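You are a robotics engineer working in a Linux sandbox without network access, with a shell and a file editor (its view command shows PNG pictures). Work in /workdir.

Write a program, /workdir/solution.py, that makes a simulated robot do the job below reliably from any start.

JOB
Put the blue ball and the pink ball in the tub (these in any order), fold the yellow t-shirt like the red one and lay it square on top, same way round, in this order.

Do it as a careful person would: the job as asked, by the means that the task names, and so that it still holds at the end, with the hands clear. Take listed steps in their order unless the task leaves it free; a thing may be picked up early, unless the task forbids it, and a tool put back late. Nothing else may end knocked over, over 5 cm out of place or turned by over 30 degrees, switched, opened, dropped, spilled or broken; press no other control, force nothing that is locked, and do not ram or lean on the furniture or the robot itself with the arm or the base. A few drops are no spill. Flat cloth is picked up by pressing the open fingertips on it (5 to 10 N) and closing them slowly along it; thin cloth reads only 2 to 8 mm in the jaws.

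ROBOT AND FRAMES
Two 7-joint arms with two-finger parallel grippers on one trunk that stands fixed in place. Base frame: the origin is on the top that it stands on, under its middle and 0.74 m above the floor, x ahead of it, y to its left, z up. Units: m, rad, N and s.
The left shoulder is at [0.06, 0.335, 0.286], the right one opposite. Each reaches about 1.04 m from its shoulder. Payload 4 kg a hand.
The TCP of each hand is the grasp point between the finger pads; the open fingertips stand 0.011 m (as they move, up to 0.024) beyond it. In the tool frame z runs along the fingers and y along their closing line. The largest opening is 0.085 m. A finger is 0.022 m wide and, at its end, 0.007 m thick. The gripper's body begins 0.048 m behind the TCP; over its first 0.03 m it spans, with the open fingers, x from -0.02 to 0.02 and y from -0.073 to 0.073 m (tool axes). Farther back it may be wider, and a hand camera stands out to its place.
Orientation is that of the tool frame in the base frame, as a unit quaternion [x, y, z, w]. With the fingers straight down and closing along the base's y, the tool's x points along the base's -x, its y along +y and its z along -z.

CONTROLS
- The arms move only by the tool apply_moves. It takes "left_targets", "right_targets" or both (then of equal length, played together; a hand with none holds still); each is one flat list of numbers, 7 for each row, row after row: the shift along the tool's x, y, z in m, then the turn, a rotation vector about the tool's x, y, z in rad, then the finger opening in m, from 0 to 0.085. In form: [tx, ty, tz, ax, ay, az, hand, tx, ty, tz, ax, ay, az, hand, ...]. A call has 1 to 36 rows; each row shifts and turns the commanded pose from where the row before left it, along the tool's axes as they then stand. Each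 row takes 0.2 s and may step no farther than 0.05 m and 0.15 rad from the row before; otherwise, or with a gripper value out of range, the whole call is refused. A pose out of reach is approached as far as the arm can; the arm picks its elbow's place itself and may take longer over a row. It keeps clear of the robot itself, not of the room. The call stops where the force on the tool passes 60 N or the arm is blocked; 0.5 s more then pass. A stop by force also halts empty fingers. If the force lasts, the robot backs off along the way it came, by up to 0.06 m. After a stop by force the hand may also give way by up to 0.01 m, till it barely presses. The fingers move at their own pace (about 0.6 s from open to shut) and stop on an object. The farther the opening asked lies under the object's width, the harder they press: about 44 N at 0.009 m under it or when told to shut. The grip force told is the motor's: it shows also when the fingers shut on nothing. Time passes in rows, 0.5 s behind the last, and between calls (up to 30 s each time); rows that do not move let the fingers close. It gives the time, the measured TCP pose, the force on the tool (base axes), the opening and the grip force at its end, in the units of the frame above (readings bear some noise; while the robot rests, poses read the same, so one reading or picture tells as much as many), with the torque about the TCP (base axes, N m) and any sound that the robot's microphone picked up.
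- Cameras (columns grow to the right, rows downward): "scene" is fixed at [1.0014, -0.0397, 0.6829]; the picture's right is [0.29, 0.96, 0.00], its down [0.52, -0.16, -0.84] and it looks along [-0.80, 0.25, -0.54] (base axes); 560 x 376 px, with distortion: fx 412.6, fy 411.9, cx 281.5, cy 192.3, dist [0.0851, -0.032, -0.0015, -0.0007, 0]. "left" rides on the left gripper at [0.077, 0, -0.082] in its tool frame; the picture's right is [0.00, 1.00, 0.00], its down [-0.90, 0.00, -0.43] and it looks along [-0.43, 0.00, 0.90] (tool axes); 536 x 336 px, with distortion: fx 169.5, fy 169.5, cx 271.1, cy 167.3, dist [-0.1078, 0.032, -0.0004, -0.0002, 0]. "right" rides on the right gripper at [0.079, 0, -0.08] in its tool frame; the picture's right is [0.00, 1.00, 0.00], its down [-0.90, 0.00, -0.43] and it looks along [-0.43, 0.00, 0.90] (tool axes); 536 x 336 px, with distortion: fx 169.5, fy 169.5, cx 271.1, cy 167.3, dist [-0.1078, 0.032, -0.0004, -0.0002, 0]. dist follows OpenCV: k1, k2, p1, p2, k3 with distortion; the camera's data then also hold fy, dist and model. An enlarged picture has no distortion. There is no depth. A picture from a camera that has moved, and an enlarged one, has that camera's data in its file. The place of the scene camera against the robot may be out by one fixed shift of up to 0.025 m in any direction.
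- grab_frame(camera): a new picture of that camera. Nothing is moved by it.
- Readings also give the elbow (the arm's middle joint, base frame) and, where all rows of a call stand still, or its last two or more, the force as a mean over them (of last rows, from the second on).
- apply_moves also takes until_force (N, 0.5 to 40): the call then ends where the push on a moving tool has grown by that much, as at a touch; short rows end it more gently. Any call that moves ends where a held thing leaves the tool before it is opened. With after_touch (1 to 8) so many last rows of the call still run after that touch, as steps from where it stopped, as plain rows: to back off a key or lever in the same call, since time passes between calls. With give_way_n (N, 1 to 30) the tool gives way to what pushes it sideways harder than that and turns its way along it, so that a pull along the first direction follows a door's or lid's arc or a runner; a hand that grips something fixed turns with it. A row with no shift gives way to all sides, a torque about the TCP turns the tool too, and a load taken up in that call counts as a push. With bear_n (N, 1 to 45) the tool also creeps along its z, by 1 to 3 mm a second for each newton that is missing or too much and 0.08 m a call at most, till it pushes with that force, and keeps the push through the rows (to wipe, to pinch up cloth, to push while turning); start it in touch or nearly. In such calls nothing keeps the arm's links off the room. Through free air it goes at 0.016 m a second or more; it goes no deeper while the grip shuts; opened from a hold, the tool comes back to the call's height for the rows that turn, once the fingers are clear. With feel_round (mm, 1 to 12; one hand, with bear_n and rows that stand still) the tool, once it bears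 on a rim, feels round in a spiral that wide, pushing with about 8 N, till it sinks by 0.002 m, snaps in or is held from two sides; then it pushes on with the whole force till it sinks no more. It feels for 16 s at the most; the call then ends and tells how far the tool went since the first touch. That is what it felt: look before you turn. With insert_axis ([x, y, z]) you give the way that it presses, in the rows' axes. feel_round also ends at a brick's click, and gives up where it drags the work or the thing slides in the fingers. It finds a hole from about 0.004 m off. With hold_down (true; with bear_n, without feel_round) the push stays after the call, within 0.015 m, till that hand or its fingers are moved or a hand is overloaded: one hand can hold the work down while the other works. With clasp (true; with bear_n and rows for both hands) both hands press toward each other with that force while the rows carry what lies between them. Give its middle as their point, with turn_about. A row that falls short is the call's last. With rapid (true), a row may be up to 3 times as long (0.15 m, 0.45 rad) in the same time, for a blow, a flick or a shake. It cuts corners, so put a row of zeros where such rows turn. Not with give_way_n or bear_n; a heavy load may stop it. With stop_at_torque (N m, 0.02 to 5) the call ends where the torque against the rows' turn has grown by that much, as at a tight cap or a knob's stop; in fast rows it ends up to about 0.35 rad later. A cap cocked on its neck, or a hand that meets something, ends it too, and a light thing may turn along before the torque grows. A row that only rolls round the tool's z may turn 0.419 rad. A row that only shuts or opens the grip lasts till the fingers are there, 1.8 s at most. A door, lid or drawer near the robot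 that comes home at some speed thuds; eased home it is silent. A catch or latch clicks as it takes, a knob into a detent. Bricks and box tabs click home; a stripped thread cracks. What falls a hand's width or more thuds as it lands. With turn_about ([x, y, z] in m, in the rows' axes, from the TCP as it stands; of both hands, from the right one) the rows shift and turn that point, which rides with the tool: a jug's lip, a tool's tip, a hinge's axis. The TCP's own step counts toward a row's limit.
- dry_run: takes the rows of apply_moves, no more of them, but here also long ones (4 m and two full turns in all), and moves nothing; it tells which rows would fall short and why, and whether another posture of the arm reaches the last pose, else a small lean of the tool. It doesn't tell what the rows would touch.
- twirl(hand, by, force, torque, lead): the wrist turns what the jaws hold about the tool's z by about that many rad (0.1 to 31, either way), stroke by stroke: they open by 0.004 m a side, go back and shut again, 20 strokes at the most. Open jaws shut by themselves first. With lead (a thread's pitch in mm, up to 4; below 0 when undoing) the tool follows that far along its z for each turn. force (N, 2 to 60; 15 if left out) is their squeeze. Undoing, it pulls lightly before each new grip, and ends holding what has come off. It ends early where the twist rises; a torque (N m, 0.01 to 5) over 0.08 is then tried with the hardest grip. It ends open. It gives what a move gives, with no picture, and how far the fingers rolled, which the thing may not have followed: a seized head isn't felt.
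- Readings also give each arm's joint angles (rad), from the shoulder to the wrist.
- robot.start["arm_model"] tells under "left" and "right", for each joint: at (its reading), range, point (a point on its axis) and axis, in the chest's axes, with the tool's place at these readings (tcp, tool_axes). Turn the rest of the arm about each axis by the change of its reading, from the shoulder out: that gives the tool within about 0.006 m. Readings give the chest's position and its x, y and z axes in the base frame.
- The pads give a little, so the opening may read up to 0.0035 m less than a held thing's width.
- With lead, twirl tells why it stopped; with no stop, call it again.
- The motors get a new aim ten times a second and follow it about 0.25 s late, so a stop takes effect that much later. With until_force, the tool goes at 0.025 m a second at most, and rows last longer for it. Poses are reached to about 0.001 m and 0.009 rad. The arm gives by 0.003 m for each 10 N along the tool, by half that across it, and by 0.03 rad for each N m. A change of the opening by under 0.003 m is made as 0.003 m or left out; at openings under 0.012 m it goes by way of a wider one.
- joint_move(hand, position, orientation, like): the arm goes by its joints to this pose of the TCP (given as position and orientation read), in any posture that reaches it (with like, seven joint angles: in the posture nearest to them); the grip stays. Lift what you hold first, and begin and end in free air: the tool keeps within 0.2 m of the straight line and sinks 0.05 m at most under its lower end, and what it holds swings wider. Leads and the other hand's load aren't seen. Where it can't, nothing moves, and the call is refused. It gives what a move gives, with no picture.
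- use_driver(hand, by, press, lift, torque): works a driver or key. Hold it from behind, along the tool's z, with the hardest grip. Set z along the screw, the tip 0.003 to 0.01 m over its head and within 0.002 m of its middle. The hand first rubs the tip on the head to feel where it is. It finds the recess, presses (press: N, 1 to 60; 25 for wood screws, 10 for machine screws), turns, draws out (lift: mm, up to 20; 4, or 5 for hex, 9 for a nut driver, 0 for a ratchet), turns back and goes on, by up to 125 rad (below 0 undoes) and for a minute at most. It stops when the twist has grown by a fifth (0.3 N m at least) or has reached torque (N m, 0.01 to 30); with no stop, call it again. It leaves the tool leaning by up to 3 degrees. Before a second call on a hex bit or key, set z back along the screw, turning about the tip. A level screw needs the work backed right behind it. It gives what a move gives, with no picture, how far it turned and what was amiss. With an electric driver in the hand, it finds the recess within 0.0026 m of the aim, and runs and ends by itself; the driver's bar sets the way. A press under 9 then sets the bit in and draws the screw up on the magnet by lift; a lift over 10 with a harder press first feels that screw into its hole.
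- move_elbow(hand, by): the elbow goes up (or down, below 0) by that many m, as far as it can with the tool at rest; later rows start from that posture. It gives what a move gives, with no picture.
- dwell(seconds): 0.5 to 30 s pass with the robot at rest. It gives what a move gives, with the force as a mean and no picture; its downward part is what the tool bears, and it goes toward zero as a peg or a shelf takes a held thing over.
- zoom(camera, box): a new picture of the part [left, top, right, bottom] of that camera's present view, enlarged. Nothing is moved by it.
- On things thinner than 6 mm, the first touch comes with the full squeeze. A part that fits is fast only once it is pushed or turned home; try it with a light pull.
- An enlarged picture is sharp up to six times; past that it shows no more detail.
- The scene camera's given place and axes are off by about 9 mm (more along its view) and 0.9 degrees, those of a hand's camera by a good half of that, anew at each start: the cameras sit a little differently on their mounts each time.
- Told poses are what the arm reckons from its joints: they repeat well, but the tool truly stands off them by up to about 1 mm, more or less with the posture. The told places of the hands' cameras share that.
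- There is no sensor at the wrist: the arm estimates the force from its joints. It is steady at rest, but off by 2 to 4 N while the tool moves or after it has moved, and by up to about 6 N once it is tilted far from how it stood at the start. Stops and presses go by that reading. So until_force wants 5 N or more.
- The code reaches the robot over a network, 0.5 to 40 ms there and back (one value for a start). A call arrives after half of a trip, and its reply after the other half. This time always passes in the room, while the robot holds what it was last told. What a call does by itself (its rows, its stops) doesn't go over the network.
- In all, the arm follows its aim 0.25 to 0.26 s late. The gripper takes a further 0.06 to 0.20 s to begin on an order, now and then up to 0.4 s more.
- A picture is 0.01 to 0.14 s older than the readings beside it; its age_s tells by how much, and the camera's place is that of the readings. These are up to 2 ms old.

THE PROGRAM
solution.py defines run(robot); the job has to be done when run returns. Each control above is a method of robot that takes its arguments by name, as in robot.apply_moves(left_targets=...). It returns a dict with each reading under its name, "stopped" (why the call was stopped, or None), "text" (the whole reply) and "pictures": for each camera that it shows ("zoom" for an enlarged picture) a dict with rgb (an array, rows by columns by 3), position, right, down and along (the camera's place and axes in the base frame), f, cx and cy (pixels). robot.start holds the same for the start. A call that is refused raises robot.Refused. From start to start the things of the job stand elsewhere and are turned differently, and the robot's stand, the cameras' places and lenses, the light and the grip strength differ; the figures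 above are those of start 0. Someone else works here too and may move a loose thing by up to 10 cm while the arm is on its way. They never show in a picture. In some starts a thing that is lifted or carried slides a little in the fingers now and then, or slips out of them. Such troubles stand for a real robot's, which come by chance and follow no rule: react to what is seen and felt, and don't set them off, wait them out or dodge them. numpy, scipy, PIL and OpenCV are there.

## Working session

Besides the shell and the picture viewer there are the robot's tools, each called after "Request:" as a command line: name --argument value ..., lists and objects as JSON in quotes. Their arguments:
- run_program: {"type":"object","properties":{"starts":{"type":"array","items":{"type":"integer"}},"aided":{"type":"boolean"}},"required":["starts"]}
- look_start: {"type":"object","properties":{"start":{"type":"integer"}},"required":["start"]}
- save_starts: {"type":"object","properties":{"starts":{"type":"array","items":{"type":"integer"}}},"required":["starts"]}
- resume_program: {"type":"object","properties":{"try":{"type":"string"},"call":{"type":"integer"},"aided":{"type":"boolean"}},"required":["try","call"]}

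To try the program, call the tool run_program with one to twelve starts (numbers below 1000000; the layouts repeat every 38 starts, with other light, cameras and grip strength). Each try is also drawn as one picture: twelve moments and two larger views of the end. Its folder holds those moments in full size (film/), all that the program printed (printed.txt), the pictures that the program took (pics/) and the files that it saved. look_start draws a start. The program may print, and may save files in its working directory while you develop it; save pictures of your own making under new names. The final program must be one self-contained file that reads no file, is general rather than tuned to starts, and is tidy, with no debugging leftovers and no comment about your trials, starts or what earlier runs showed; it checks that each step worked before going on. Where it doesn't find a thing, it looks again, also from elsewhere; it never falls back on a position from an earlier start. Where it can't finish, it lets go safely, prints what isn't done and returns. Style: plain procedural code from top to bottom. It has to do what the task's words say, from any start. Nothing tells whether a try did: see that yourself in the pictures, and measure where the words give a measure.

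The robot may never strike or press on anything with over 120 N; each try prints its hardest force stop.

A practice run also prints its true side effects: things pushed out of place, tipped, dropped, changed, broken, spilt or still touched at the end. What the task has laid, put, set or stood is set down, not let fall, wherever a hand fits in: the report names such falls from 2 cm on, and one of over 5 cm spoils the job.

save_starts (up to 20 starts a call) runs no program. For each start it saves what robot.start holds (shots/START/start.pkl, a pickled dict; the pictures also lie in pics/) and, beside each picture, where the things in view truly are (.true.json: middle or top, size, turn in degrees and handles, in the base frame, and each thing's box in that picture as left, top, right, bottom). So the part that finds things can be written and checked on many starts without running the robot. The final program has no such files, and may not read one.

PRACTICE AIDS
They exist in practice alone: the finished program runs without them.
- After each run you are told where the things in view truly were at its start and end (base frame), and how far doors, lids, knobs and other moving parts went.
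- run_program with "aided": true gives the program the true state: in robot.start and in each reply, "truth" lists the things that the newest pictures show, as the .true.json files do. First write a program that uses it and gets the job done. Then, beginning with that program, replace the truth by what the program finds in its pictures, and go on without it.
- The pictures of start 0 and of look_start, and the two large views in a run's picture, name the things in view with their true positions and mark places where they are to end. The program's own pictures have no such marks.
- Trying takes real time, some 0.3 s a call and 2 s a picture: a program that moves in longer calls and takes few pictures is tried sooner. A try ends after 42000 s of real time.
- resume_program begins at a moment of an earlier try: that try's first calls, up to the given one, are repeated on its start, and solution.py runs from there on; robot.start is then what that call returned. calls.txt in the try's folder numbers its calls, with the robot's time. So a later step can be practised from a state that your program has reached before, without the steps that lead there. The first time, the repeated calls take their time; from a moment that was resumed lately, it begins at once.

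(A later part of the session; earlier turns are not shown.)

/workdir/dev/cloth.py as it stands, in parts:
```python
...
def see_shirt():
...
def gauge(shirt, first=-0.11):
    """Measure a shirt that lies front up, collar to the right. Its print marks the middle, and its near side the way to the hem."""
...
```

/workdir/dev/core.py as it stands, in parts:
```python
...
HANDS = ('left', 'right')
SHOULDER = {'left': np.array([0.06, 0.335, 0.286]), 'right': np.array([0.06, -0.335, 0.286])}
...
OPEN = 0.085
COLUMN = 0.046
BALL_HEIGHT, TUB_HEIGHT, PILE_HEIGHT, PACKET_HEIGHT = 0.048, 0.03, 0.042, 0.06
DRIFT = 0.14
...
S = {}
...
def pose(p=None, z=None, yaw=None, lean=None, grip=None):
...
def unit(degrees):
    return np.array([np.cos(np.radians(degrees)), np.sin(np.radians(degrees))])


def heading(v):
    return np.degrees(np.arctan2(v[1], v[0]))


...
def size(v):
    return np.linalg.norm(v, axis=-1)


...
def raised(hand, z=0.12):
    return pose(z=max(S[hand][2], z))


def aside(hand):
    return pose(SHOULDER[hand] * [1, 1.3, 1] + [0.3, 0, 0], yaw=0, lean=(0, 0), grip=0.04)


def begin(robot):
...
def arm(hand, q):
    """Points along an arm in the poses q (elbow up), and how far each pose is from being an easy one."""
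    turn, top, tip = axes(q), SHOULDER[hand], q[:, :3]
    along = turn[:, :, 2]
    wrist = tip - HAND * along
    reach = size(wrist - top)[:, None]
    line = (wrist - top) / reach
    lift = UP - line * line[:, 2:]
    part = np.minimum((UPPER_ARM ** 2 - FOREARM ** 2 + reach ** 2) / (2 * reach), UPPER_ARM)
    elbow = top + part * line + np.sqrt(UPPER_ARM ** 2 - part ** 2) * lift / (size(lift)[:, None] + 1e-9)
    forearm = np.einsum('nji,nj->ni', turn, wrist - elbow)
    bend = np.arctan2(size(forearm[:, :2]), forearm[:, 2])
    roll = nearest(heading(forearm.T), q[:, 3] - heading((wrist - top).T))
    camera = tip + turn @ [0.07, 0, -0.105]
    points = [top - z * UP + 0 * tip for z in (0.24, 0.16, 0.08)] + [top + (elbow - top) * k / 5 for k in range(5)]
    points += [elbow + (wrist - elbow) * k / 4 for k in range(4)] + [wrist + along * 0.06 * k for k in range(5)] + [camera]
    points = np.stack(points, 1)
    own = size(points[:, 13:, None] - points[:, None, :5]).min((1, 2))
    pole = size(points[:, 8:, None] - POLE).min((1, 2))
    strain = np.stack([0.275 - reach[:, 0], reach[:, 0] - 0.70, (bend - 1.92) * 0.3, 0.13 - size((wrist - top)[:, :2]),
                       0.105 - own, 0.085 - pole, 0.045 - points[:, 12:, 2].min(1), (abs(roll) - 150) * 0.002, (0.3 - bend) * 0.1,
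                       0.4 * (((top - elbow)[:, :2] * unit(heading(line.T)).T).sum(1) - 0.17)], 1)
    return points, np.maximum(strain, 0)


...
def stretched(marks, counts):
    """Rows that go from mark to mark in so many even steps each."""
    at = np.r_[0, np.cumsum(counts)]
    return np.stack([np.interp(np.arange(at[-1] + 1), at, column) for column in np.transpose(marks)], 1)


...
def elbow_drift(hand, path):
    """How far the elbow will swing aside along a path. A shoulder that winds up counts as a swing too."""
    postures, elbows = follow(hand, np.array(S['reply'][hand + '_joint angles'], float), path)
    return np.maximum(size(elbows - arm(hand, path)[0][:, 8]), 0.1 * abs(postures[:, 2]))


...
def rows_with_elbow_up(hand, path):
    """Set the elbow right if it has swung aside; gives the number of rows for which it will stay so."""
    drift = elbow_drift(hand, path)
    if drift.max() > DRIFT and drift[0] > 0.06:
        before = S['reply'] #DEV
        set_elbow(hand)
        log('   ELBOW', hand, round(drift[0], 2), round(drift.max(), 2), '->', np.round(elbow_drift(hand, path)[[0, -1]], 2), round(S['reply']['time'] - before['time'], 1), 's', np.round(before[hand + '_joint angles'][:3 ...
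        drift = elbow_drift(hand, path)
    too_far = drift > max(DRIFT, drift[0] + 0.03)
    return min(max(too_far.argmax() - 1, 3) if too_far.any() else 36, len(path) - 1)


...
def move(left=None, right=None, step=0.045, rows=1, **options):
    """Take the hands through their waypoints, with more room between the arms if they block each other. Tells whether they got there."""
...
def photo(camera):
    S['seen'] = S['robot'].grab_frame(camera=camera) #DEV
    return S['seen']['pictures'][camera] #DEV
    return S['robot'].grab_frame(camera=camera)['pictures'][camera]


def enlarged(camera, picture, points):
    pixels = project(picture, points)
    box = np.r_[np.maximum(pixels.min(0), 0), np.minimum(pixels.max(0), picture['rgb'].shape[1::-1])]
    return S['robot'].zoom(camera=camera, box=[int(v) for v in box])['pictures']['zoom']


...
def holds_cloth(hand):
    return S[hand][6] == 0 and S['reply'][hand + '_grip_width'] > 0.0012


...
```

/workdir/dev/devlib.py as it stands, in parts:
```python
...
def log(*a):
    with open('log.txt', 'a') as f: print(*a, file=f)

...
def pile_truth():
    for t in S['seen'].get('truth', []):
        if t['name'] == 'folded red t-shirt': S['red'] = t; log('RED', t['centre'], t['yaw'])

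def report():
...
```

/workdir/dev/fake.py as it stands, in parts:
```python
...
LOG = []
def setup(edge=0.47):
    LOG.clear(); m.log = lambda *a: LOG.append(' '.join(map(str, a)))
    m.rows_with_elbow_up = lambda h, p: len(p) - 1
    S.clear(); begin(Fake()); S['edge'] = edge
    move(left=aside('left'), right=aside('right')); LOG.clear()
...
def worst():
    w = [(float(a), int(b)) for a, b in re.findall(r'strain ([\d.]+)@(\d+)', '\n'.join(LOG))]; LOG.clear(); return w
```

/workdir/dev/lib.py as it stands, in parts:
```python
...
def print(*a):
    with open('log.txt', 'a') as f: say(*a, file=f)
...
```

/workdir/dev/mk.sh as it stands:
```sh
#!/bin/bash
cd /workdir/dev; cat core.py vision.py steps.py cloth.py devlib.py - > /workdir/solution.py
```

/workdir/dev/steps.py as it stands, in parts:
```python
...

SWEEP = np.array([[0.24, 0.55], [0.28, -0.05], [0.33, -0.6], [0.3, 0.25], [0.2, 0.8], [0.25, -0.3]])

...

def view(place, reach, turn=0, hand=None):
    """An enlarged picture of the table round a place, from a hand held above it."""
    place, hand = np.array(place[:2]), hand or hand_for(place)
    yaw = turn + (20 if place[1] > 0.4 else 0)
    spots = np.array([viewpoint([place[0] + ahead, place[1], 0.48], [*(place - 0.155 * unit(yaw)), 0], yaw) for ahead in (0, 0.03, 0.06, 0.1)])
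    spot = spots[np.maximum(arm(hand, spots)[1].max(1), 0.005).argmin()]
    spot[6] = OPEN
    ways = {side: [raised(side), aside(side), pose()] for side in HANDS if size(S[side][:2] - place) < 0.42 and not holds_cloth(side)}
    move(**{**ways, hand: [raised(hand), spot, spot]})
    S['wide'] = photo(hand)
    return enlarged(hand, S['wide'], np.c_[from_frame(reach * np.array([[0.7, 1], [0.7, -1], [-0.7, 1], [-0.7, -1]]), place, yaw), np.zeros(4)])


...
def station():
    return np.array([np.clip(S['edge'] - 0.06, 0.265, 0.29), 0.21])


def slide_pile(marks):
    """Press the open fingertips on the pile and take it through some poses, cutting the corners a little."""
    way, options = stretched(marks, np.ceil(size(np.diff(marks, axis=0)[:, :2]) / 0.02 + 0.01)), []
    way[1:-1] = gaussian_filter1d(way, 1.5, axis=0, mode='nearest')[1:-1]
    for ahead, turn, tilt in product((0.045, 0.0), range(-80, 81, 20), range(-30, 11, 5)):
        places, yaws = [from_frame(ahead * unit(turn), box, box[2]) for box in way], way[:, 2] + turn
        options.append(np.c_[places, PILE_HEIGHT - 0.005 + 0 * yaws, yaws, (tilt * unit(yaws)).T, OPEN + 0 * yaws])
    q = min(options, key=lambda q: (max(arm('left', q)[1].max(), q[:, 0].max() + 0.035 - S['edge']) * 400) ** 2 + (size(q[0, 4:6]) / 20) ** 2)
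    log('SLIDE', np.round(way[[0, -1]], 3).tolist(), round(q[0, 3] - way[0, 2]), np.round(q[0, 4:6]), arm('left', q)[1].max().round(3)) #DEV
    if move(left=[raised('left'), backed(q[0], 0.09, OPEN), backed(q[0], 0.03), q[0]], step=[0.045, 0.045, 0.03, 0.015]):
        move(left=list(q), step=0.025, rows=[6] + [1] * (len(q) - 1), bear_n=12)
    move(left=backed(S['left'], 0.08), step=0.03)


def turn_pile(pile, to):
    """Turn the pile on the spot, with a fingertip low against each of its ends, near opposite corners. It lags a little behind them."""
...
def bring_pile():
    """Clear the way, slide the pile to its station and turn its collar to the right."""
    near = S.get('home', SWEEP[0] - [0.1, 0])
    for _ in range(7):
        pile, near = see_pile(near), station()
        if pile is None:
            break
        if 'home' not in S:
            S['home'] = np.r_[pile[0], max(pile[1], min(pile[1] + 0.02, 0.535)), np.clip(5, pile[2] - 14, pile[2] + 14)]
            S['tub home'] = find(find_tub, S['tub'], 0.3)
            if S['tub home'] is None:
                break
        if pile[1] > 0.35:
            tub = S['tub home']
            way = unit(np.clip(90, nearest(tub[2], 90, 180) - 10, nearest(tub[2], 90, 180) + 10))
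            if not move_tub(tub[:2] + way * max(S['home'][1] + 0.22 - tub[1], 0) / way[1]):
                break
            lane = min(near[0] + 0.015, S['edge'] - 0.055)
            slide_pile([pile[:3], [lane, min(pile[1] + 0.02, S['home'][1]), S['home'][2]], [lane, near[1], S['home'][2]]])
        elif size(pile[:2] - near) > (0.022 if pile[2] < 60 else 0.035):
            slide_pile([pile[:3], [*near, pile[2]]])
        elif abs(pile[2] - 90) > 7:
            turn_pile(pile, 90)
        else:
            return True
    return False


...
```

```bash
cd /workdir; ls runs/042_start29; grep -E "STAGE|PILE|RED|REL|GAUGE|HEM|TUB|SLIDE" runs/042_start29/log.txt | cut -c1-220; cat runs/042_start29/printed.txt
```

```text
calls.txt
film
film.png
log.txt
pics
printed.txt
solution.py
TUB [4.07000005e-01 5.41000009e-01 9.00000000e+01 1.35999974e-01
TUB [4.07000005e-01 5.41000009e-01 9.00000000e+01 1.35999974e-01
STAGE balls True 49
STAGE edge 0.48000000000000004 49
HEM 1 None
HEM 1 None
HEM 0.38 [[0.414, 0.108], [0.3, -0.194]]
HEM 0.17 [[0.404, 0.134], [0.398, -0.172]]
GAUGE [ 0.286 -0.011] 92 print 0.0041 hem 215 216 217 218 219 217 216 | top 181 196 192 191 194 201 184 | near 163 162 163 162 160 162 | far 162 161 162 159 158 157 |
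STAGE spread True 149
GAUGE [ 0.286 -0.011] 92 print 0.0041 hem 215 216 217 218 219 217 216 | top 181 196 192 191 194 201 184 | near 163 162 163 162 160 162 | far 162 161 162 159 158 157 |
GAUGE [ 0.262 -0.012] 94 print 0.0039 hem 228 232 230 233 233 227 0 | top 182 195 193 189 189 196 176 | near 85 80 76 76 77 77 | far 200 195 161 159 158 156 |
GAUGE [ 0.273 -0.013] 95 print 0.0043 hem 239 238 236 234 229 233 0 | top 166 194 190 187 191 197 0 | near 78 76 75 77 76 74 | far 87 87 88 90 91 93 |
STAGE strip True 185
STAGE room True 196
PILE [0.176, 0.553, -15.524, 0.213, 0.182, 0.042]
TUB [0.408, 0.543, 90.0, 0.136, 0.074]
TUB [0.408, 0.777, 90.0, 0.136, 0.074]
SLIDE [[0.176, 0.553, -15.524], [0.305, 0.21, -1.524]] 20 [0. 0.] 0.0
PILE [0.299, 0.211, -2.603, 0.217, 0.181, 0.042]
RED [0.295, 0.213, 0.031] 87.0
PILE [0.293, 0.211, 90.0, 0.216, 0.176, 0.042]
RED [0.287, 0.212, 0.031] 179.0
STAGE bring True 309
GAUGE [ 0.283 -0.177] 90 print 0.0044 hem 235 237 233 233 235 237 0 | top 73 181 177 171 177 187 0 | near 73 75 77 77 75 73 | far 85 87 89 91 93 97 |
STAGE strip True 332
STAGE page True 347
RED [0.287, 0.212, 0.031] 179.0
REL box [[110, -89], [134, 83], [-99, 95], [-100, -85]] top 0.077
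REL centre [21, 3, 55] corners [[-56, -27, 48], [-40, 47, 49], [-13, -7, 51], [-24, 35, 55]] neck [-107, 8, 43]
PILE [0.287, 0.219, 86.634, 0.253, 0.192, 0.06]
RED [0.287, 0.212, 0.031] 179.0
PILE [0.299, 0.219, 19.654, 0.25, 0.196, 0.06]
RED [0.289, 0.209, 0.031] 115.0
PILE [0.33, 0.555, -8.13, 0.251, 0.196, 0.06]
RED [0.316, 0.547, 0.031] 87.0
PILE [0.192, 0.557, -8.531, 0.244, 0.195, 0.06]
RED [0.182, 0.548, 0.031] 87.0
PILE [0.191, 0.557, -7.125, 0.244, 0.194, 0.06]
RED [0.18, 0.548, 0.031] 86.0
PILE [0.191, 0.557, -8.13, 0.244, 0.195, 0.06]
RED [0.18, 0.548, 0.031] 86.0
PILE [0.19, 0.557, -8.531, 0.243, 0.196, 0.06]
RED [0.179, 0.548, 0.031] 86.0
TUB [0.408, 0.776, 90.0, 0.134, 0.074]
TUB [0.408, 0.541, 90.0, 0.136, 0.074]
STAGE back True 462
RED [0.179, 0.548, 0.031] 86.0
REL box [[132, 84], [-95, 102], [-102, -77], [108, -89]] top 0.077
REL centre [23, 7, 55] corners [[-55, -21, 47], [-37, 54, 48], [-12, -3, 51], [-21, 40, 54]] neck [-106, 15, 43]
balls True 49; edge 0.48000000000000004 49; spread True 149; strip True 185; room True 196; bring True 309; strip True 332; page True 347; back True 462; 
```

View /workdir/runs/042_start29/film.png

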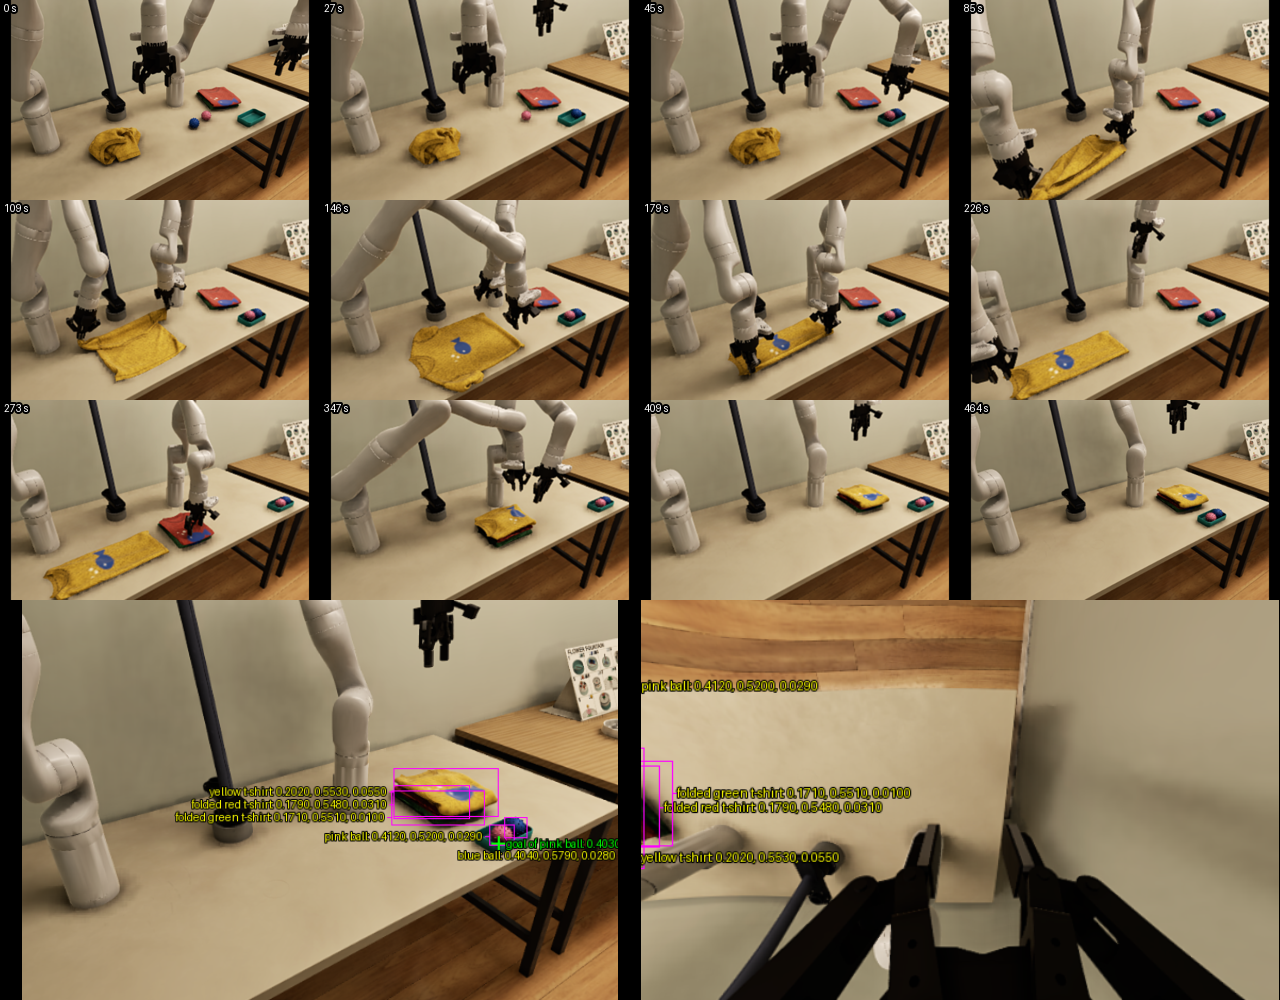

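```bash
cd /workdir; python3 dev/pack.py 042_start29,042_start5,042_start24 3; cat shots/25/pics/000_scene.true.json | python3 -c "
import json,sys
j=json.load(sys.stdin)
for t in (j if isinstance(j,list) else list(j.values())[0]): print(t)"
```

```text
042_start24 [0.295, 0.212, 0.031] 175.0 REL box [[103, -72], [104, 87], [-95, 111], [-116, -53]] top 0.085 REL centre [5, 16, 55] corners [[-75, -87, 48], [-73, 15, 52], [-44, 63, 52], [-33, 50, 59]] neck [-116, 26, 40]
042_start24 [0.085, 0.613, 0.031] 152.0 REL box [[104, -68], [104, 92], [-92, 113], [-116, -49]] top 0.086 REL centre [5, 20, 55] corners [[-72, -88, 47], [-72, 17, 52], [-42, 67, 51], [-32, 53, 59]] neck [-118, 37, 39]
  seen extents along [-0.131  0.104] across [-0.099  0.112]
042_start29 [0.287, 0.212, 0.031] 179.0 REL box [[110, -89], [134, 83], [-99, 95], [-100, -85]] top 0.077 REL centre [21, 3, 55] corners [[-56, -27, 48], [-40, 47, 49], [-13, -7, 51], [-24, 35, 55]] neck [-107, 8, 43]
042_start29 [0.179, 0.548, 0.031] 86.0 REL box [[132, 84], [-95, 102], [-102, -77], [108, -89]] top 0.077 REL centre [23, 7, 55] corners [[-55, -21, 47], [-37, 54, 48], [-12, -3, 51], [-21, 40, 54]] neck [-106, 15, 43]
  seen extents along [-0.117  0.138] across [-0.09  0.11]
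042_start5 [0.299, 0.229, 0.031] 180.0 REL box [[126, -88], [128, 75], [-76, 110], [-93, -72]] top 0.082 REL centre [24, 2, 56] corners [[-51, -37, 54], [-62, 8, 52], [19, 32, 50], [-19, 14, 50]] neck [-90, 35, 43]
042_start5 [0.122, 0.535, 0.031] 97.0 REL box [[112, -89], [126, 79], [-79, 110], [-93, -71]] top 0.083 REL centre [24, 4, 56] corners [[-53, -35, 53], [-62, 11, 52], [18, 34, 50], [-20, 17, 51]] neck [-92, 36, 43]
  seen extents along [-0.106  0.122] across [-0.096  0.11 ]Traceback (most recent call last):
  File "<string>", line 4, in <module>
    for t in (j if isinstance(j,list) else list(j.values())[0]): print(t)
              ^^^^^^^^^^^^^^^^^^^^^^^^^^^^^^^^^^^^^^^^^^^^^^^^
TypeError: 'float' object is not iterable
```

View /workdir/view/a.png

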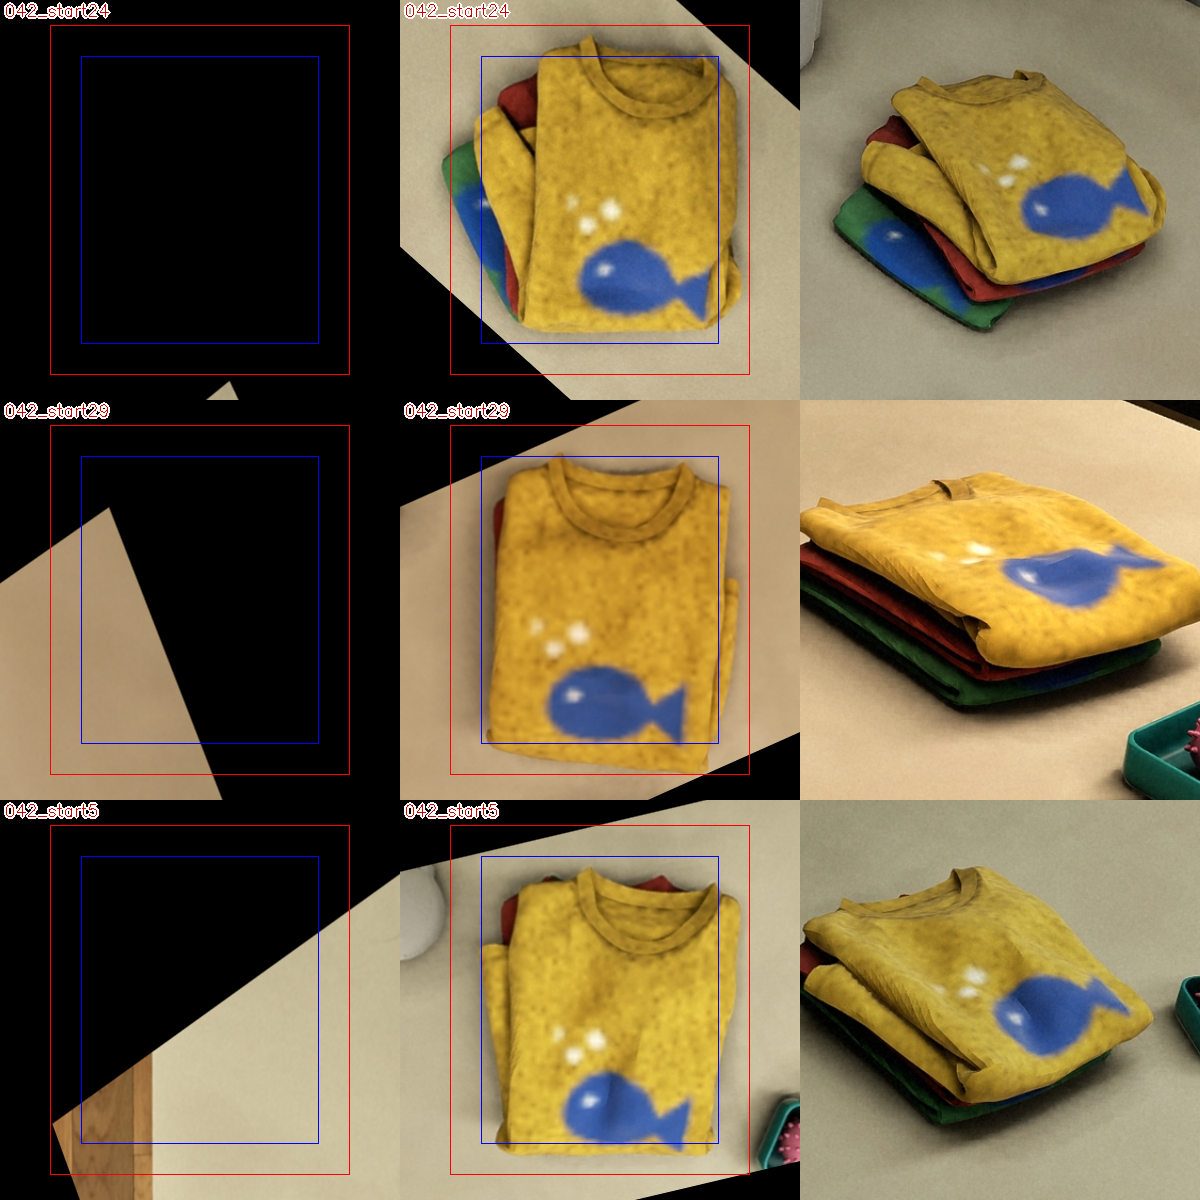

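```bash
cd /workdir; cat shots/25/pics/000_scene.true.json | python3 -c "
import json,sys
j=json.load(sys.stdin)
for k,v in j.items():
    if isinstance(v,list):
        for t in v: print(t)
    else: print(k,v)"; nproc; free -g | head -2; df -h /workdir | tail -1
```

```text
time_s 0.0
{'name': 'blue ball', 'centre': [0.311, 0.327, 0.024], 'size': [0.051, 0.051, 0.048], 'yaw': 6.0, 'tilt': 0, 'foot_top_z': [0.0, 0.048], 'box': [316, 231, 338, 253]}
{'name': 'tub', 'top': [0.38, 0.583, 0.004], 'size': [0.129, 0.068], 'yaw': 82.0}
{'name': 'pink ball', 'centre': [0.336, 0.225, 0.024], 'size': [0.051, 0.051, 0.048], 'yaw': -5.0, 'tilt': 0, 'foot_top_z': [0.0, 0.048], 'box': [276, 245, 298, 266]}
{'name': 'yellow t-shirt', 'centre': [0.276, -0.096, 0.029], 'corners': [[0.373, -0.028, 0.004], [0.228, 0.032, 0.002], [0.163, -0.117, 0.01], [0.29, -0.196, 0.031]], 'top_z': 0.097, 'own_corners': [[0.345, -0.065, 0.002], [0.314, -0.058, 0.001], [0.224, -0.13, 0.001], [0.357, -0.026, 0.002]], 'lies_open': 0.22, 'neck': [0.344, -0.114, 0.036], 'box': [96, 220, 204, 292]}
{'name': 'tub', 'centre': [0.38, 0.583, 0.015], 'size': [0.135, 0.074, 0.03], 'yaw': 82.0, 'tilt': 0, 'foot_top_z': [0.0, 0.03], 'box': [409, 237, 476, 270]}
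{'name': 'folded red t-shirt', 'centre': [0.127, 0.548, 0.031], 'size': [0.189, 0.229, 0.021], 'yaw': 101.0, 'tilt': 0, 'foot_top_z': [0.021, 0.042], 'box': [347, 151, 439, 212]}
{'name': 'folded green t-shirt', 'centre': [0.116, 0.536, 0.01], 'size': [0.189, 0.229, 0.021], 'yaw': 99.0, 'tilt': 0, 'foot_top_z': [-0.002, 0.022], 'box': [344, 167, 433, 217]}
2
               total        used        free      shared  buff/cache   available
Mem:               3           0           3           0           0           3
/dev/vda        252G  1.8G   80G   3% /
```

```bash
cd /workdir/runs; for r in 016 018 020 022 023 029 031 032; do d=$(ls -d ${r}_start25); echo "=== $d"; awk '/^def run\(/{p=1} p' $d/solution.py | tail -n 22 | cut -c1-190; done
```

```text
=== 016_start25
def run(robot):
    begin(robot)
    v = variant(2, 'b')
    c, ax = np.array([0.127, 0.548]), unit(11); b = unit(101)
    move(right=pose([0.3, -0.35, 0.25]), left=pose([0.3, 0.1, 0.25], yaw=0))
    if v == 0:
        log(pinch({'left': ([0.252, -0.075], 0)}, 0.06))
        end, way, n, yaw = c + ax * 0.097, ax, 0.205, 101
        lift = [pose([0.257, -0.04, 0.1]), pose([0.257, 0.06, 0.22]), pose([0.27, 0.15, 0.31])]
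    else:
        log(pinch({'left': ([0.168, -0.072], -40)}, 0.06))
        end, way, n, yaw = c + ax * 0.093 - b * 0.075, (ax * 0.093 - b * 0.075) / 0.1195, 0.255, 61
        lift = [pose([0.21, -0.04, 0.12]), pose([0.29, 0.06, 0.26]), pose([0.32, 0.15, 0.35])]
    move(left=lift + [pose([0.33, 0.3, n + 0.11], yaw=yaw / 2), pose([0.27, 0.55, n + 0.11], yaw=yaw - 10)], step=0.035)
    enlarged('scene', photo('scene'), [[0.3, 0.35, 0.38], [0.3, 0.75, 0.05]]); shirt()
    l = -way * 35
    move(left=[pose(end - way * (n + 0.01), n + 0.075, yaw=yaw), pose(), pose(end - way * (n - 0.02), n + 0.03), pose(end - way * n / 2, n / 2 + 0.05), pose(end - way * 0.035, 0.08, lean=l),
               pose(grip=0.035, lean=l), pose(lean=l), pose(end + way * 0.04, 0.09, lean=l), pose(z=0.2)], step=0.03, rows=[1, 3, 1, 1, 1, 2, 1, 1, 2, 1])
    move(left=viewpoint([c[0] + 0.03, c[1], 0.42], [c[0] - 0.09, c[1], 0], 11))
    enlarged('left', photo('left'), [[c[0] + 0.16, c[1] + 0.2, 0.04], [c[0] - 0.16, c[1] - 0.2, 0.04]]); shirt()
    enlarged('scene', photo('scene'), [[c[0], c[1] - 0.2, 0.15], [c[0] + 0.1, c[1] + 0.2, 0.0]])
=== 018_start25
def run(robot):
    begin(robot)
    v = variant(2, 'c')
    c, ax = np.array([0.127, 0.548]), unit(11); b = unit(101)
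    move(right=pose([0.3, -0.35, 0.25]), left=pose([0.3, 0.1, 0.25], yaw=0))
    if v == 0:
        log(pinch({'left': ([0.252, -0.078], 0)}, 0.05))
        lift = [pose([0.252, -0.04, 0.1]), pose([0.252, 0.06, 0.22]), pose([0.27, 0.15, 0.31])]
    else:
        l = (0, 45)
        move(left=[pose([0.252, -0.12, 0.12], lean=l, grip=0.06), pose([0.252, -0.11, 0.0255], lean=l), pose([0.252, -0.035, 0.0255], lean=l), pose([0.252, -0.045, 0.012], lean=l, grip=0), p
        photo('scene'); shirt()
        lift = [pose([0.252, -0.02, 0.1], lean=(0, 30)), pose([0.252, 0.06, 0.22], lean=(0, 10)), pose([0.27, 0.15, 0.31], lean=(0, 0))]
    move(left=lift + [pose([0.33, 0.3, 0.31], yaw=40), pose([0.27, 0.55, 0.31], yaw=90)], step=0.035)
    enlarged('scene', photo('scene'), [[0.3, 0.35, 0.38], [0.3, 0.75, 0.05]]); shirt()
    l = -ax * 45
    move(left=[pose(c - ax * 0.17, 0.31, yaw=101), pose(z=0.24), pose(c - ax * 0.09, 0.19), pose(c, 0.125), pose(c + ax * 0.06, 0.08, lean=l), pose(c + ax * (0.097, 0.08)[v], 0.06, lean=l)],
    move(left=[pose(grip=0.035, lean=l), pose(lean=l), pose(c + ax * 0.14, 0.08, lean=l), pose(z=0.2), viewpoint([c[0] + 0.03, c[1], 0.42], [c[0] - 0.09, c[1], 0], 11)])
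    enlarged('left', photo('left'), [[c[0] + 0.16, c[1] + 0.2, 0.04], [c[0] - 0.16, c[1] - 0.2, 0.04]]); shirt()
    enlarged('scene', photo('scene'), [[c[0], c[1] - 0.2, 0.15], [c[0] + 0.1, c[1] + 0.2, 0.0]])
=== 020_start25
def run(robot):
    begin(robot)
    move(left=[pose(z=0.25), pose([0.3, 0.55, 0.25], yaw=40)], right=[pose(z=0.25), pose([0.3, -0.1, 0.25], yaw=0)])
    top([0.25, 0.0])
    l = (0, 0)
    move(right=[pose([0.25, -0.02, 0.08], yaw=90, grip=OPEN, lean=l), pose(z=0.0, lean=l)], step=[0.045, 0.02])
    move(right=[pose(lean=l), pose([0.25, -0.14], lean=l)], step=0.015, rows=[3, 1], bear_n=4)
    S['right'][:6] = measured('right', 90); log(S['right'])
    top([0.25, -0.1])
    log(pinch({'right': ([0.25, -0.025], 0)}, 0.05))
    move(right=[pose([0.25, -0.015], 0.02), pose([0.25, 0.12], 0.025), pose(z=0.01), pose(grip=0.04), pose()], step=0.02)
    top([0.25, 0.0])
=== 022_start25
def run(robot):
    begin(robot)
    c, a = np.array([0.127, 0.548]), 11; ax = unit(a)
    l = -ax * 15
    p = np.array([0.21, 0.563])
    move(left=[pose(p, 0.1, yaw=11, grip=OPEN, lean=l), pose(z=0.05, lean=l)], step=[0.045, 0.02])
    for k in range(3):
        move(left=pose(lean=l), rows=5, bear_n=5); settle(); log(S['left'])
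    move(left=pose(p - ax * 0.148, lean=l), step=0.015, bear_n=5); settle(); log(S['left'])
    top(c + [0.02, 0], 'left', 0.05, (0.17, 0.2), 20)
    enlarged('scene', photo('scene'), [[c[0], c[1] - 0.2, 0.15], [c[0] + 0.1, c[1] + 0.2, 0.0]])
    # twist
    l = (0, 0)
    move(left=[pose(c + [0, 0.02], 0.1, yaw=11, grip=OPEN, lean=(0, -12)), pose(z=0.05, lean=(0, -12))], step=[0.045, 0.02])
    move(left=pose(lean=(0, -12)), rows=10, bear_n=5); settle(); log(S['left'])
    move(left=pose(yaw=31, lean=(0, -12)), rows=6, bear_n=5); settle(); log(S['left'])
    top(c + [0.02, 0], 'left', 0.05, (0.17, 0.2), 20)
=== 023_start25
def run(robot):
    begin(robot)
    c, a = np.array([0.127, 0.548]), 11; ax = unit(a)
    l = -ax * 10
    p = np.array([0.225, 0.567])
    move(left=[pose(p, 0.1, yaw=11, grip=OPEN, lean=l), pose(z=0.038, lean=l)], step=[0.045, 0.02])
    move(left=pose(lean=l), rows=5, bear_n=14); settle(); log(S['left'])
    move(left=pose(p - ax * 0.07, lean=l), step=0.01, bear_n=14); settle(); log(S['left'])
    top(c + [0.04, 0], 'left', 0.05, (0.2, 0.2), 20); pile()
    l = -unit(101) * 15
    p = c - ax * 0.07
    move(left=[pose(p, 0.1, yaw=101, grip=OPEN, lean=l), pose(z=0.036, lean=l)], step=[0.045, 0.02])
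    move(left=pose(lean=l), rows=5, bear_n=14); settle(); log(S['left'])
    move(left=pose(p + [-0.03, 0.08], yaw=121, lean=l), step=0.01, bear_n=14); settle(); log(S['left'])
    top(c + [0.02, 0.04], 'left', 0.05, (0.22, 0.2), 20); pile()
=== 029_start25
def run(robot):
    begin(robot); S.update(S0)
    print('balls', put_balls_in_tub())
    S['edge'] = find_edge(S['wide'])
    s = spread_shirt()
    if s is None: return
    g = fold_sides(s, 0.176)
    if g is None: return
    if not bring_pile_forward(): return
    print(lay_on_pile(g, S['pile']))
    view(S['pile'], 0.25); shirt()
    enlarged('scene', photo('scene'), [[*S['pile'][:2] + d, z] for d in (-0.15, 0.15) for z in (0, 0.1)])
    way = route(S['pile'], S['tub'], lambda b: size((b[..., :3] - S['home'][:3]) * [1, 1, 0.002]) < 0.012)
    slide_pile(way, PILE_HEIGHT + 0.012)
    view(S['home'], 0.25); shirt()
=== 031_start25
def run(robot):
    begin(robot); S.update(S0)
    if robot.start['time'] < 1:
        print('balls', put_balls_in_tub())
        S['edge'] = find_edge(S['wide'])
    else: S['edge'] = 0.47
    s = spread_shirt()
    if s is None: return
    g = fold_sides(s, 0.183)
    if g is None: return
    print(fold_in_half(g))
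    if not bring_pile_forward(): return
    pile_truth()
    p = find_shirt(view([0.28, -0.18], 0.3), 0.012); shirt()
    print(lay_on_pile(p, S['pile']))
    view(S['pile'], 0.24); report()
    enlarged('scene', photo('scene'), [[*S['pile'][:2] + d, z] for d in (-0.15, 0.15) for z in (0, 0.1)])
=== 032_start25
def run(robot):
    begin(robot); S.update(S0)
    if robot.start['time'] < 1:
        print('balls', put_balls_in_tub())
        S['edge'] = find_edge(S['wide'])
    else: S['edge'] = 0.47
    s = spread_shirt()
    if s is None: return
    g = fold_sides(s, 0.17)
    if g is None: return
    print(fold_in_half(g))
    if not bring_pile_forward(): return
    pile_truth()
    p = find_shirt(view([0.28, -0.18], 0.3), 0.012); shirt()
    print(lay_on_pile(p, S['pile']))
    view(S['pile'], 0.24); report()
    enlarged('scene', photo('scene'), [[*S['pile'][:2] + d, z] for d in (-0.15, 0.15) for z in (0, 0.1)])
```

```bash
cd /workdir; cp -r dev dev_bak3; for s in 29 5 24; do echo "== $s"; grep -E "STAGE|PILE|RED|TUB \[0" runs/042_start$s/log.txt | cut -c1-120 | head -22 | tr '\n' ';'; echo; done; awk 'NR<4' runs/042_start29/calls.txt | cut -c1-160; grep -nE " (19[4-9]|30[6-9]|33[0-3])\.[0-9]" runs/042_start29/calls.txt | cut -c1-100
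```

```text
== 29
STAGE balls True 49;STAGE edge 0.48000000000000004 49;STAGE spread True 149;STAGE strip True 185;STAGE room True 196;PILE [0.176, 0.553, -15.524, 0.213, 0.182, 0.042];TUB [0.408, 0.543, 90.0, 0.136, 0.074];TUB [0.408, 0.777, 90.0, 0.136, 0.074];PILE [0.299, 0.211, -2.603, 0.217, 0.181, 0.042];RED [0.295, 0.213, 0.031] 87.0;PILE [0.293, 0.211, 90.0, 0.216, 0.176, 0.042];RED [0.287, 0.212, 0.031] 179.0;STAGE bring True 309;STAGE strip True 332;STAGE page True 347;RED [0.287, 0.212, 0.031] 179.0;PILE [0.287, 0.219, 86.634, 0.253, 0.192, 0.06];RED [0.287, 0.212, 0.031] 179.0;PILE [0.299, 0.219, 19.654, 0.25, 0.196, 0.06];RED [0.289, 0.209, 0.031] 115.0;PILE [0.33, 0.555, -8.13, 0.251, 0.196, 0.06];RED [0.316, 0.547, 0.031] 87.0;
== 5
STAGE balls True 49;STAGE edge 0.37400000000000005 49;STAGE spread True 149;STAGE strip True 185;STAGE room True 196;PILE [0.115, 0.544, 12.339, 0.201, 0.176, 0.042];TUB [0.24, 0.762, 73.74, 0.133, 0.074];PILE [0.297, 0.226, 2.386, 0.21, 0.175, 0.042];RED [0.295, 0.222, 0.031] 92.0;PILE [0.302, 0.233, 90.0, 0.208, 0.174, 0.042];RED [0.299, 0.229, 0.031] 180.0;STAGE bring True 313;STAGE strip True 316;STAGE page True 331;RED [0.299, 0.229, 0.031] 180.0;PILE [0.298, 0.244, 90.0, 0.226, 0.202, 0.06];RED [0.299, 0.229, 0.031] 180.0;PILE [0.31, 0.243, 24.775, 0.225, 0.204, 0.06];RED [0.302, 0.232, 0.031] 114.0;PILE [0.315, 0.543, 0.0, 0.228, 0.2, 0.06];RED [0.304, 0.539, 0.031] 94.0;PILE [0.137, 0.539, 0.0, 0.228, 0.2, 0.06];
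== 24
STAGE balls True 49;STAGE edge 0.416 49;STAGE spread True 154;STAGE strip True 190;STAGE room True 202;PILE [0.099, 0.688, -1.79, 0.21, 0.176, 0.042];RED [0.105, 0.691, 0.031] 87.0;TUB [0.331, 0.767, 93.094, 0.135, 0.075];TUB [0.331, 0.907, 93.013, 0.135, 0.075];PILE [0.302, 0.312, 4.764, 0.212, 0.177, 0.042];RED [0.308, 0.315, 0.031] 94.0;PILE [0.291, 0.214, 3.366, 0.212, 0.177, 0.042];RED [0.298, 0.217, 0.031] 92.0;PILE [0.258, 0.201, 78.311, 0.211, 0.178, 0.042];RED [0.264, 0.204, 0.031] 168.0;PILE [0.256, 0.195, 86.424, 0.211, 0.177, 0.042];RED [0.263, 0.198, 0.031] 175.0;PILE [0.288, 0.209, 85.914, 0.211, 0.176, 0.042];RED [0.295, 0.212, 0.031] 175.0;STAGE bring True 400;STAGE strip True 404;STAGE page True 418;
1 6.7 s apply_moves
2 6.7 s grab_frame
3 6.7 s zoom
74:74 196.0 s apply_moves
151:151 308.6 s apply_moves
152:152 308.6 s grab_frame
153:153 308.7 s zoom
155:155 332.5 s apply_moves
156:156 332.5 s grab_frame
157:157 332.5 s zoom
```

```bash
cd /workdir; sed -n '150,160p' runs/042_start29/calls.txt | cut -c1-120; awk '/STAGE bring/{p=1} p{print} /STAGE page/{exit}' runs/042_start29/log.txt | cut -c1-230; grep -nE " (19[4-9]|31[2-7])\.[0-9]" runs/042_start5/calls.txt | cut -c1-100;  grep -nE " (20[1-3]|40[0-4])\.[0-9]" runs/042_start24/calls.txt | cut -c1-100
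```

```text
150 302.2 s apply_moves
151 308.6 s apply_moves
152 308.6 s grab_frame
153 308.7 s zoom
154 328.4 s joint_move
155 332.5 s apply_moves
156 332.5 s grab_frame
157 332.5 s zoom
158 337.9 s apply_moves
159 343.6 s apply_moves
160 346.8 s apply_moves
STAGE bring True 309
   JOINT right [-0.34, 0.04, 0.0, 1.81, -0.0, 1.29, 0.34] [-0.298, 0.035, 0.044, 1.815, 0.0, 1.29, 0.339] None
   ELBOW right 0.17 0.4 -> [0.  0.1] 19.8 s [1.1 0.2 1.7]
[t=332.5 n=13 real 14s strain 0.000@0] 
     L [0.36, 0.436, 0.286] yaw 0 lean [0.0, 0.0] err [-1.0, 0.0, -5.0] w=0.04 F=[-1.6, 0.4, -0.5] q7=-23 elb [0.0, -0.01, -0.0] j [0.5, 0.0, 0.9]
     R [0.207, 0.0, 0.366] yaw 0 lean [8.0, 0.0] err [1.0, -1.0, 0.0] w=0.0851 F=[-0.6, 1.2, -2.4] q7=-83 elb [0.06, -0.01, -0.0] j [0.4, 0.2, -1.1]
SHIRT [0.289, -0.16, 0.009] [[0.331, 0.067, 0.007], [0.285, 0.058, 0.001], [0.301, -0.246, 0.007], [0.266, -0.266, 0.005]] neck [0.282, -0.349, 0.002] open 0.47 top 0.03
GAUGE [ 0.283 -0.177] 90 print 0.0044 hem 235 237 233 233 235 237 0 | top 73 181 177 171 177 187 0 | near 73 75 77 77 75 73 | far 85 87 89 91 93 97 |
STAGE strip True 332
[t=337.9 n=22 real 13s strain 0.003@18] 
     L [0.352, -0.142, 0.004] yaw 15 lean [-24.0, -6.0] err [-2.0, -3.0, 4.0] w=0.0032 F=[-2.7, 2.8, 9.5] q7=38 elb [-0.04, -0.04, -0.0] j [1.0, 1.0, 0.4]
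     R [0.228, -0.142, 0.001] yaw -55 lean [6.0, -8.0] err [3.0, 1.0, 4.0] w=0.004 F=[1.5, 2.3, 9.1] q7=-163 elb [0.03, -0.02, 0.0] j [0.9, 0.6, -0.2]
[t=343.6 n=23 real 119s strain 0.002@18] 
     L [0.357, 0.299, 0.062] yaw 15 lean [-6.0, -9.0] err [-2.0, -0.0, -4.0] w=0.0032 F=[-5.3, -0.1, 2.2] q7=-26 elb [0.01, -0.08, -0.01] j [0.4, 0.5, 0.6]
     R [0.229, 0.299, 0.062] yaw -55 lean [-4.0, 8.0] err [2.0, 0.0, 1.0] w=0.004 F=[2.5, -1.4, -1.6] q7=-141 elb [0.08, -0.02, -0.02] j [1.0, 1.0, -0.5]
[t=346.8 n=6 real 36s strain 0.000@30] 
     L [0.357, 0.334, 0.152] yaw 15 lean [-5.0, -10.0] err [-1.0, -0.0, -5.0] w=0.0253 F=[-3.4, -0.5, -1.4] q7=-18 elb [0.02, -0.06, -0.01] j [0.4, 0.3, 0.7]
     R [0.229, 0.334, 0.152] yaw -55 lean [-4.0, 13.0] err [1.0, 0.0, -1.0] w=0.0253 F=[-1.0, 0.8, -1.3] q7=-140 elb [0.08, -0.02, -0.02] j [1.0, 0.9, -0.6]
STAGE page True 347
77:77 196.0 s apply_moves
154:154 312.9 s apply_moves
155:155 312.9 s grab_frame
156:156 312.9 s zoom
157:157 316.3 s apply_moves
158:158 316.4 s grab_frame
159:159 316.4 s zoom
76:76 201.8 s apply_moves
186:186 404.2 s apply_moves
187:187 404.2 s grab_frame
188:188 404.3 s zoom
```

```bash
cd /workdir/dev; python3 - <<'E'
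import re
def sub(f,a,b):
    t=open(f).read(); assert t.count(a)==1,(f,a,t.count(a)); open(f,'w').write(t.replace(a,b))
sub('core.py',"    return pose(SHOULDER[hand] * [1, 1.3, 1] + [0.3, 0, 0], yaw=0, lean=(0, 0), grip=0.04)","    return pose([0.36, 0.435 if hand == 'left' else -0.33, 0.286], yaw=0, lean=(0, 0), grip=0.04)")
sub('core.py',"""                       0.4 * (((top - elbow)[:, :2] * unit(heading(line.T)).T).sum(1) - 0.17)], 1)""","""                       0.4 * (((top - elbow)[:, :2] * unit(heading(line.T)).T).sum(1) - 0.17), RIGHT_LIMIT - points[:, :, 1].min(1)], 1)""")
sub('core.py',"COLUMN = 0.046\n","RIGHT_LIMIT = -0.48\n")
sub('core.py',"""A shoulder that winds up counts as a swing too.""","""A shoulder or wrist that winds up counts as a swing too.""")
sub('core.py',"""    return np.maximum(size(elbows - arm(hand, path)[0][:, 8]), 0.1 * abs(postures[:, 2]))""","""    return np.maximum(size(elbows - arm(hand, path)[0][:, 8]), (abs(postures) * [0, 0, 0.1, 0, 0.055, 0, 0]).max(1))""")
sub('core.py',"""    return min(max(too_far.argmax() - 1, 3) if too_far.any() else 36, len(path) - 1)""","""    return min(max(too_far.argmax() - 1, 3) if too_far.any() else 36, 12 if drift.max() > 0.1 and path[:, 2].max() > 0.25 else 36, len(path) - 1)""")
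sub('steps.py',"SWEEP = np.array([[0.24, 0.55], [0.28, -0.05], [0.33, -0.6], [0.3, 0.25], [0.2, 0.8], [0.25, -0.3]])","SWEEP = np.array([[0.24, 0.55], [0.3, 0.25], [0.2, 0.8], [0.28, -0.05], [0.3, -0.28]])")
sub('steps.py',"""    ways = {side: [raised(side), aside(side), pose()] for side in HANDS if size(S[side][:2] - place) < 0.42 and not holds_cloth(side)}
    move(**{**ways, hand: [raised(hand), spot, spot]})""","""    ways = {side: [raised(side), aside(side), aside(side), aside(side)] for side in HANDS if size(S[side][:2] - place) < 0.42 and not holds_cloth(side)}
    move(**{**ways, hand: [raised(hand), round_foot(hand, spot), spot, spot]})""")
sub('steps.py',"""def view(place, reach""","""def round_foot(hand, place):
    \"\"\"A waypoint in front of the arm's own foot, if the way to a place leads past that.\"\"\"
    crossing = (S[hand][1] - SHOULDER[hand][1]) * (place[1] - SHOULDER[hand][1]) < 0 and min(S[hand][0], place[0]) < 0.3
    return pose([0.34, SHOULDER[hand][1], max(S[hand][2], 0.25)]) if crossing else raised(hand)


def view(place, reach""")
sub('steps.py',"""    way, options = stretched(marks, np.ceil(size(np.diff(marks, axis=0)[:, :2]) / 0.02 + 0.01)), []""","""    way, options = stretched(marks, np.ceil(size(np.diff(marks, axis=0) * [1, 1, 0.002]) / 0.02 + 0.01)), []""")
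sub('steps.py',"product((0.045, 0.0), range(-80, 81, 20), range(-30, 11, 5))","product((0.0, 0.045), range(-140, 81, 20), range(-30, 31, 5))")
sub('steps.py',"""            slide_pile([pile[:3], [lane, min(pile[1] + 0.02, S['home'][1]), S['home'][2]], [lane, near[1], S['home'][2]]])
        elif size(pile[:2] - near) > (0.022 if pile[2] < 60 else 0.035):
            slide_pile([pile[:3], [*near, pile[2]]])
        elif abs(pile[2] - 90) > 7:
            turn_pile(pile, 90)
        else:""","""            if pile[0] < lane - 0.03:
                near = np.array([lane, min(pile[1] + 0.02, S['home'][1])])
                slide_pile([pile[:3], [*near, S['home'][2]]])
            else:
                slide_pile([pile[:3], [lane, near[1] + 0.05, 90], [*near, 90]])
        elif size(pile[:2] - near) > 0.025 or abs(pile[2] - 90) > 7:
            slide_pile([pile[:3], [near[0], near[1] + abs(pile[2] - 90) / 500, (pile[2] + 90) / 2], [*near, 90]])
        else:""")
sub('devlib.py',"""        if t['name'] == 'folded red t-shirt': S['red'] = t; log('RED', t['centre'], t['yaw'])""","""        if t['name'] == 'folded red t-shirt': S['red'] = t; log('RED', t['centre'], t['yaw'])
        if t['name'] == 'folded green t-shirt': log('GREEN', t['centre'], t['yaw'])""")
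E
cat > /tmp/head.py <<'E'
def side(c):
    enlarged('scene', photo('scene'), [[c[0] + d, c[1] + e, z] for d in (-0.12, 0.12) for e in (-0.15, 0.15) for z in (0, 0.1)])
def stage(name, ok=None):
    log('STAGE', name, ok, round(S['reply']['time'])); print(name, ok, round(S['reply']['time']), end='; ')
    return ok
E
cat /tmp/head.py - <<'E' | ./mk.sh
def run(robot):
    begin(robot); S['edge'] = 0.48; S['tub'] = np.array([0.408, 0.543, 90.0, 0.136, 0.074])
    stage('bring', bring_pile())
    g = gauge(see_shirt())
E
cd ..; python3 - <<'E'
import sys; sys.path.insert(0,'/workdir/dev')
from fake import *
for edge in (0.47,0.37,0.32):
  for y in (0.53,0.6,0.69):
    setup(edge); st=station(); lane=min(st[0]+0.015,edge-0.055)
    slide_pile([[0.12,y,10],[lane,y,5]]); a=[l for l in LOG if 'SLIDE' in l]; w=max(worst())
    slide_pile([[lane,y,5],[lane,0.26,90],[*st,90]]); b=[l for l in LOG if 'SLIDE' in l]
    print(edge,y,a[0][-28:],w,b[0][-28:],max(worst()))
E
```

```text
0.47 0.53 0.53, 5.0]] 20 [-4. -2.] 0.0 (0.0, 0) 1, 90.0]] -100 [-0. -0.] 0.0 (0.0, 0)
0.47 0.6 0.6, 5.0]] -80 [ 0. -0.] 0.0 (0.0, 0) 1, 90.0]] -100 [-0. -0.] 0.0 (0.0, 0)
0.47 0.69 .69, 5.0]] -60 [ 0. -0.] 0.0 (0.0, 0) 1, 90.0]] -100 [-0. -0.] 0.0 (0.0, 0)
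0.37 0.53 0.53, 5.0]] 60 [-2. -5.] 0.0 (0.0, 0) 21, 90.0]] -40 [-4.  3.] 0.0 (0.0, 0)
0.37 0.6 0.6, 5.0]] -80 [ 0. -0.] 0.0 (0.0, 0) 21, 90.0]] -40 [-4.  3.] 0.0 (0.0, 0)
0.37 0.69 .69, 5.0]] -60 [ 0. -0.] 0.0 (0.0, 0) 21, 90.0]] -40 [-4.  3.] 0.0 (0.0, 0)
0.32 0.53 0.53, 5.0]] 60 [-2. -5.] 0.0 (0.0, 0) 21, 90.0]] -60 [-9. 12.] 0.0 (0.0, 0)
0.32 0.6 0.6, 5.0]] -80 [ 0. -0.] 0.0 (0.0, 0) 21, 90.0]] -60 [-9. 12.] 0.0 (0.0, 0)
0.32 0.69 .69, 5.0]] -60 [ 0. -0.] 0.0 (0.0, 0) , 90.0]] -80 [-3. 10.] 0.001 (0.001, 0)
```

Request:
resume_program --try "042_start29" --call 74 --aided true

```text
start 29: the program ran to its end; ended at 267 s after 42 calls; force stops 0; side effects: ld pile was pushed out of place; picture: runs/043_start29/film.png
truly, at the start (base frame, m): blue ball middle [0.292, 0.27, 0.024], turned -17.0 degrees; tub top [0.403, 0.54, 0.004], turned 92.0 degrees; pink ball middle [0.275, 0.363, 0.024], turned 39.0 degrees; yellow t-shirt middle [0.223, -0.101, 0.029], its own corners (two of the hem, then the upper outer ends) [[0.293, -0.071, 0.002], [0.262, -0.064, 0.001], [0.171, -0.134, 0.001], [0.306, -0.033, 0.002]], the middle of its top edge [0.291, -0.12, 0.036], 22% lying open; tub middle [0.403, 0.54, 0.015], turned 92.0 degrees; folded red t-shirt middle [0.165, 0.556, 0.031], turned 73.0 degrees; folded green t-shirt middle [0.156, 0.554, 0.01], turned 70.0 degrees
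truly, at the end (base frame, m): blue ball middle [0.404, 0.818, 0.028], turned 11.0 degrees; tub top [0.405, 0.779, 0.004], turned 90.0 degrees; pink ball middle [0.399, 0.769, 0.029], turned 121.0 degrees; yellow t-shirt middle [0.289, -0.16, 0.009], its own corners (two of the hem, then the upper outer ends) [[0.318, 0.066, 0.008], [0.283, 0.06, 0.001], [0.301, -0.246, 0.007], [0.266, -0.266, 0.005]], the middle of its top edge [0.282, -0.349, 0.002], 47% lying open; folded red t-shirt middle [0.292, 0.208, 0.031], turned 178.0 degrees; folded green t-shirt middle [0.293, 0.197, 0.01], turned 175.0 degrees
bring True 265;
```

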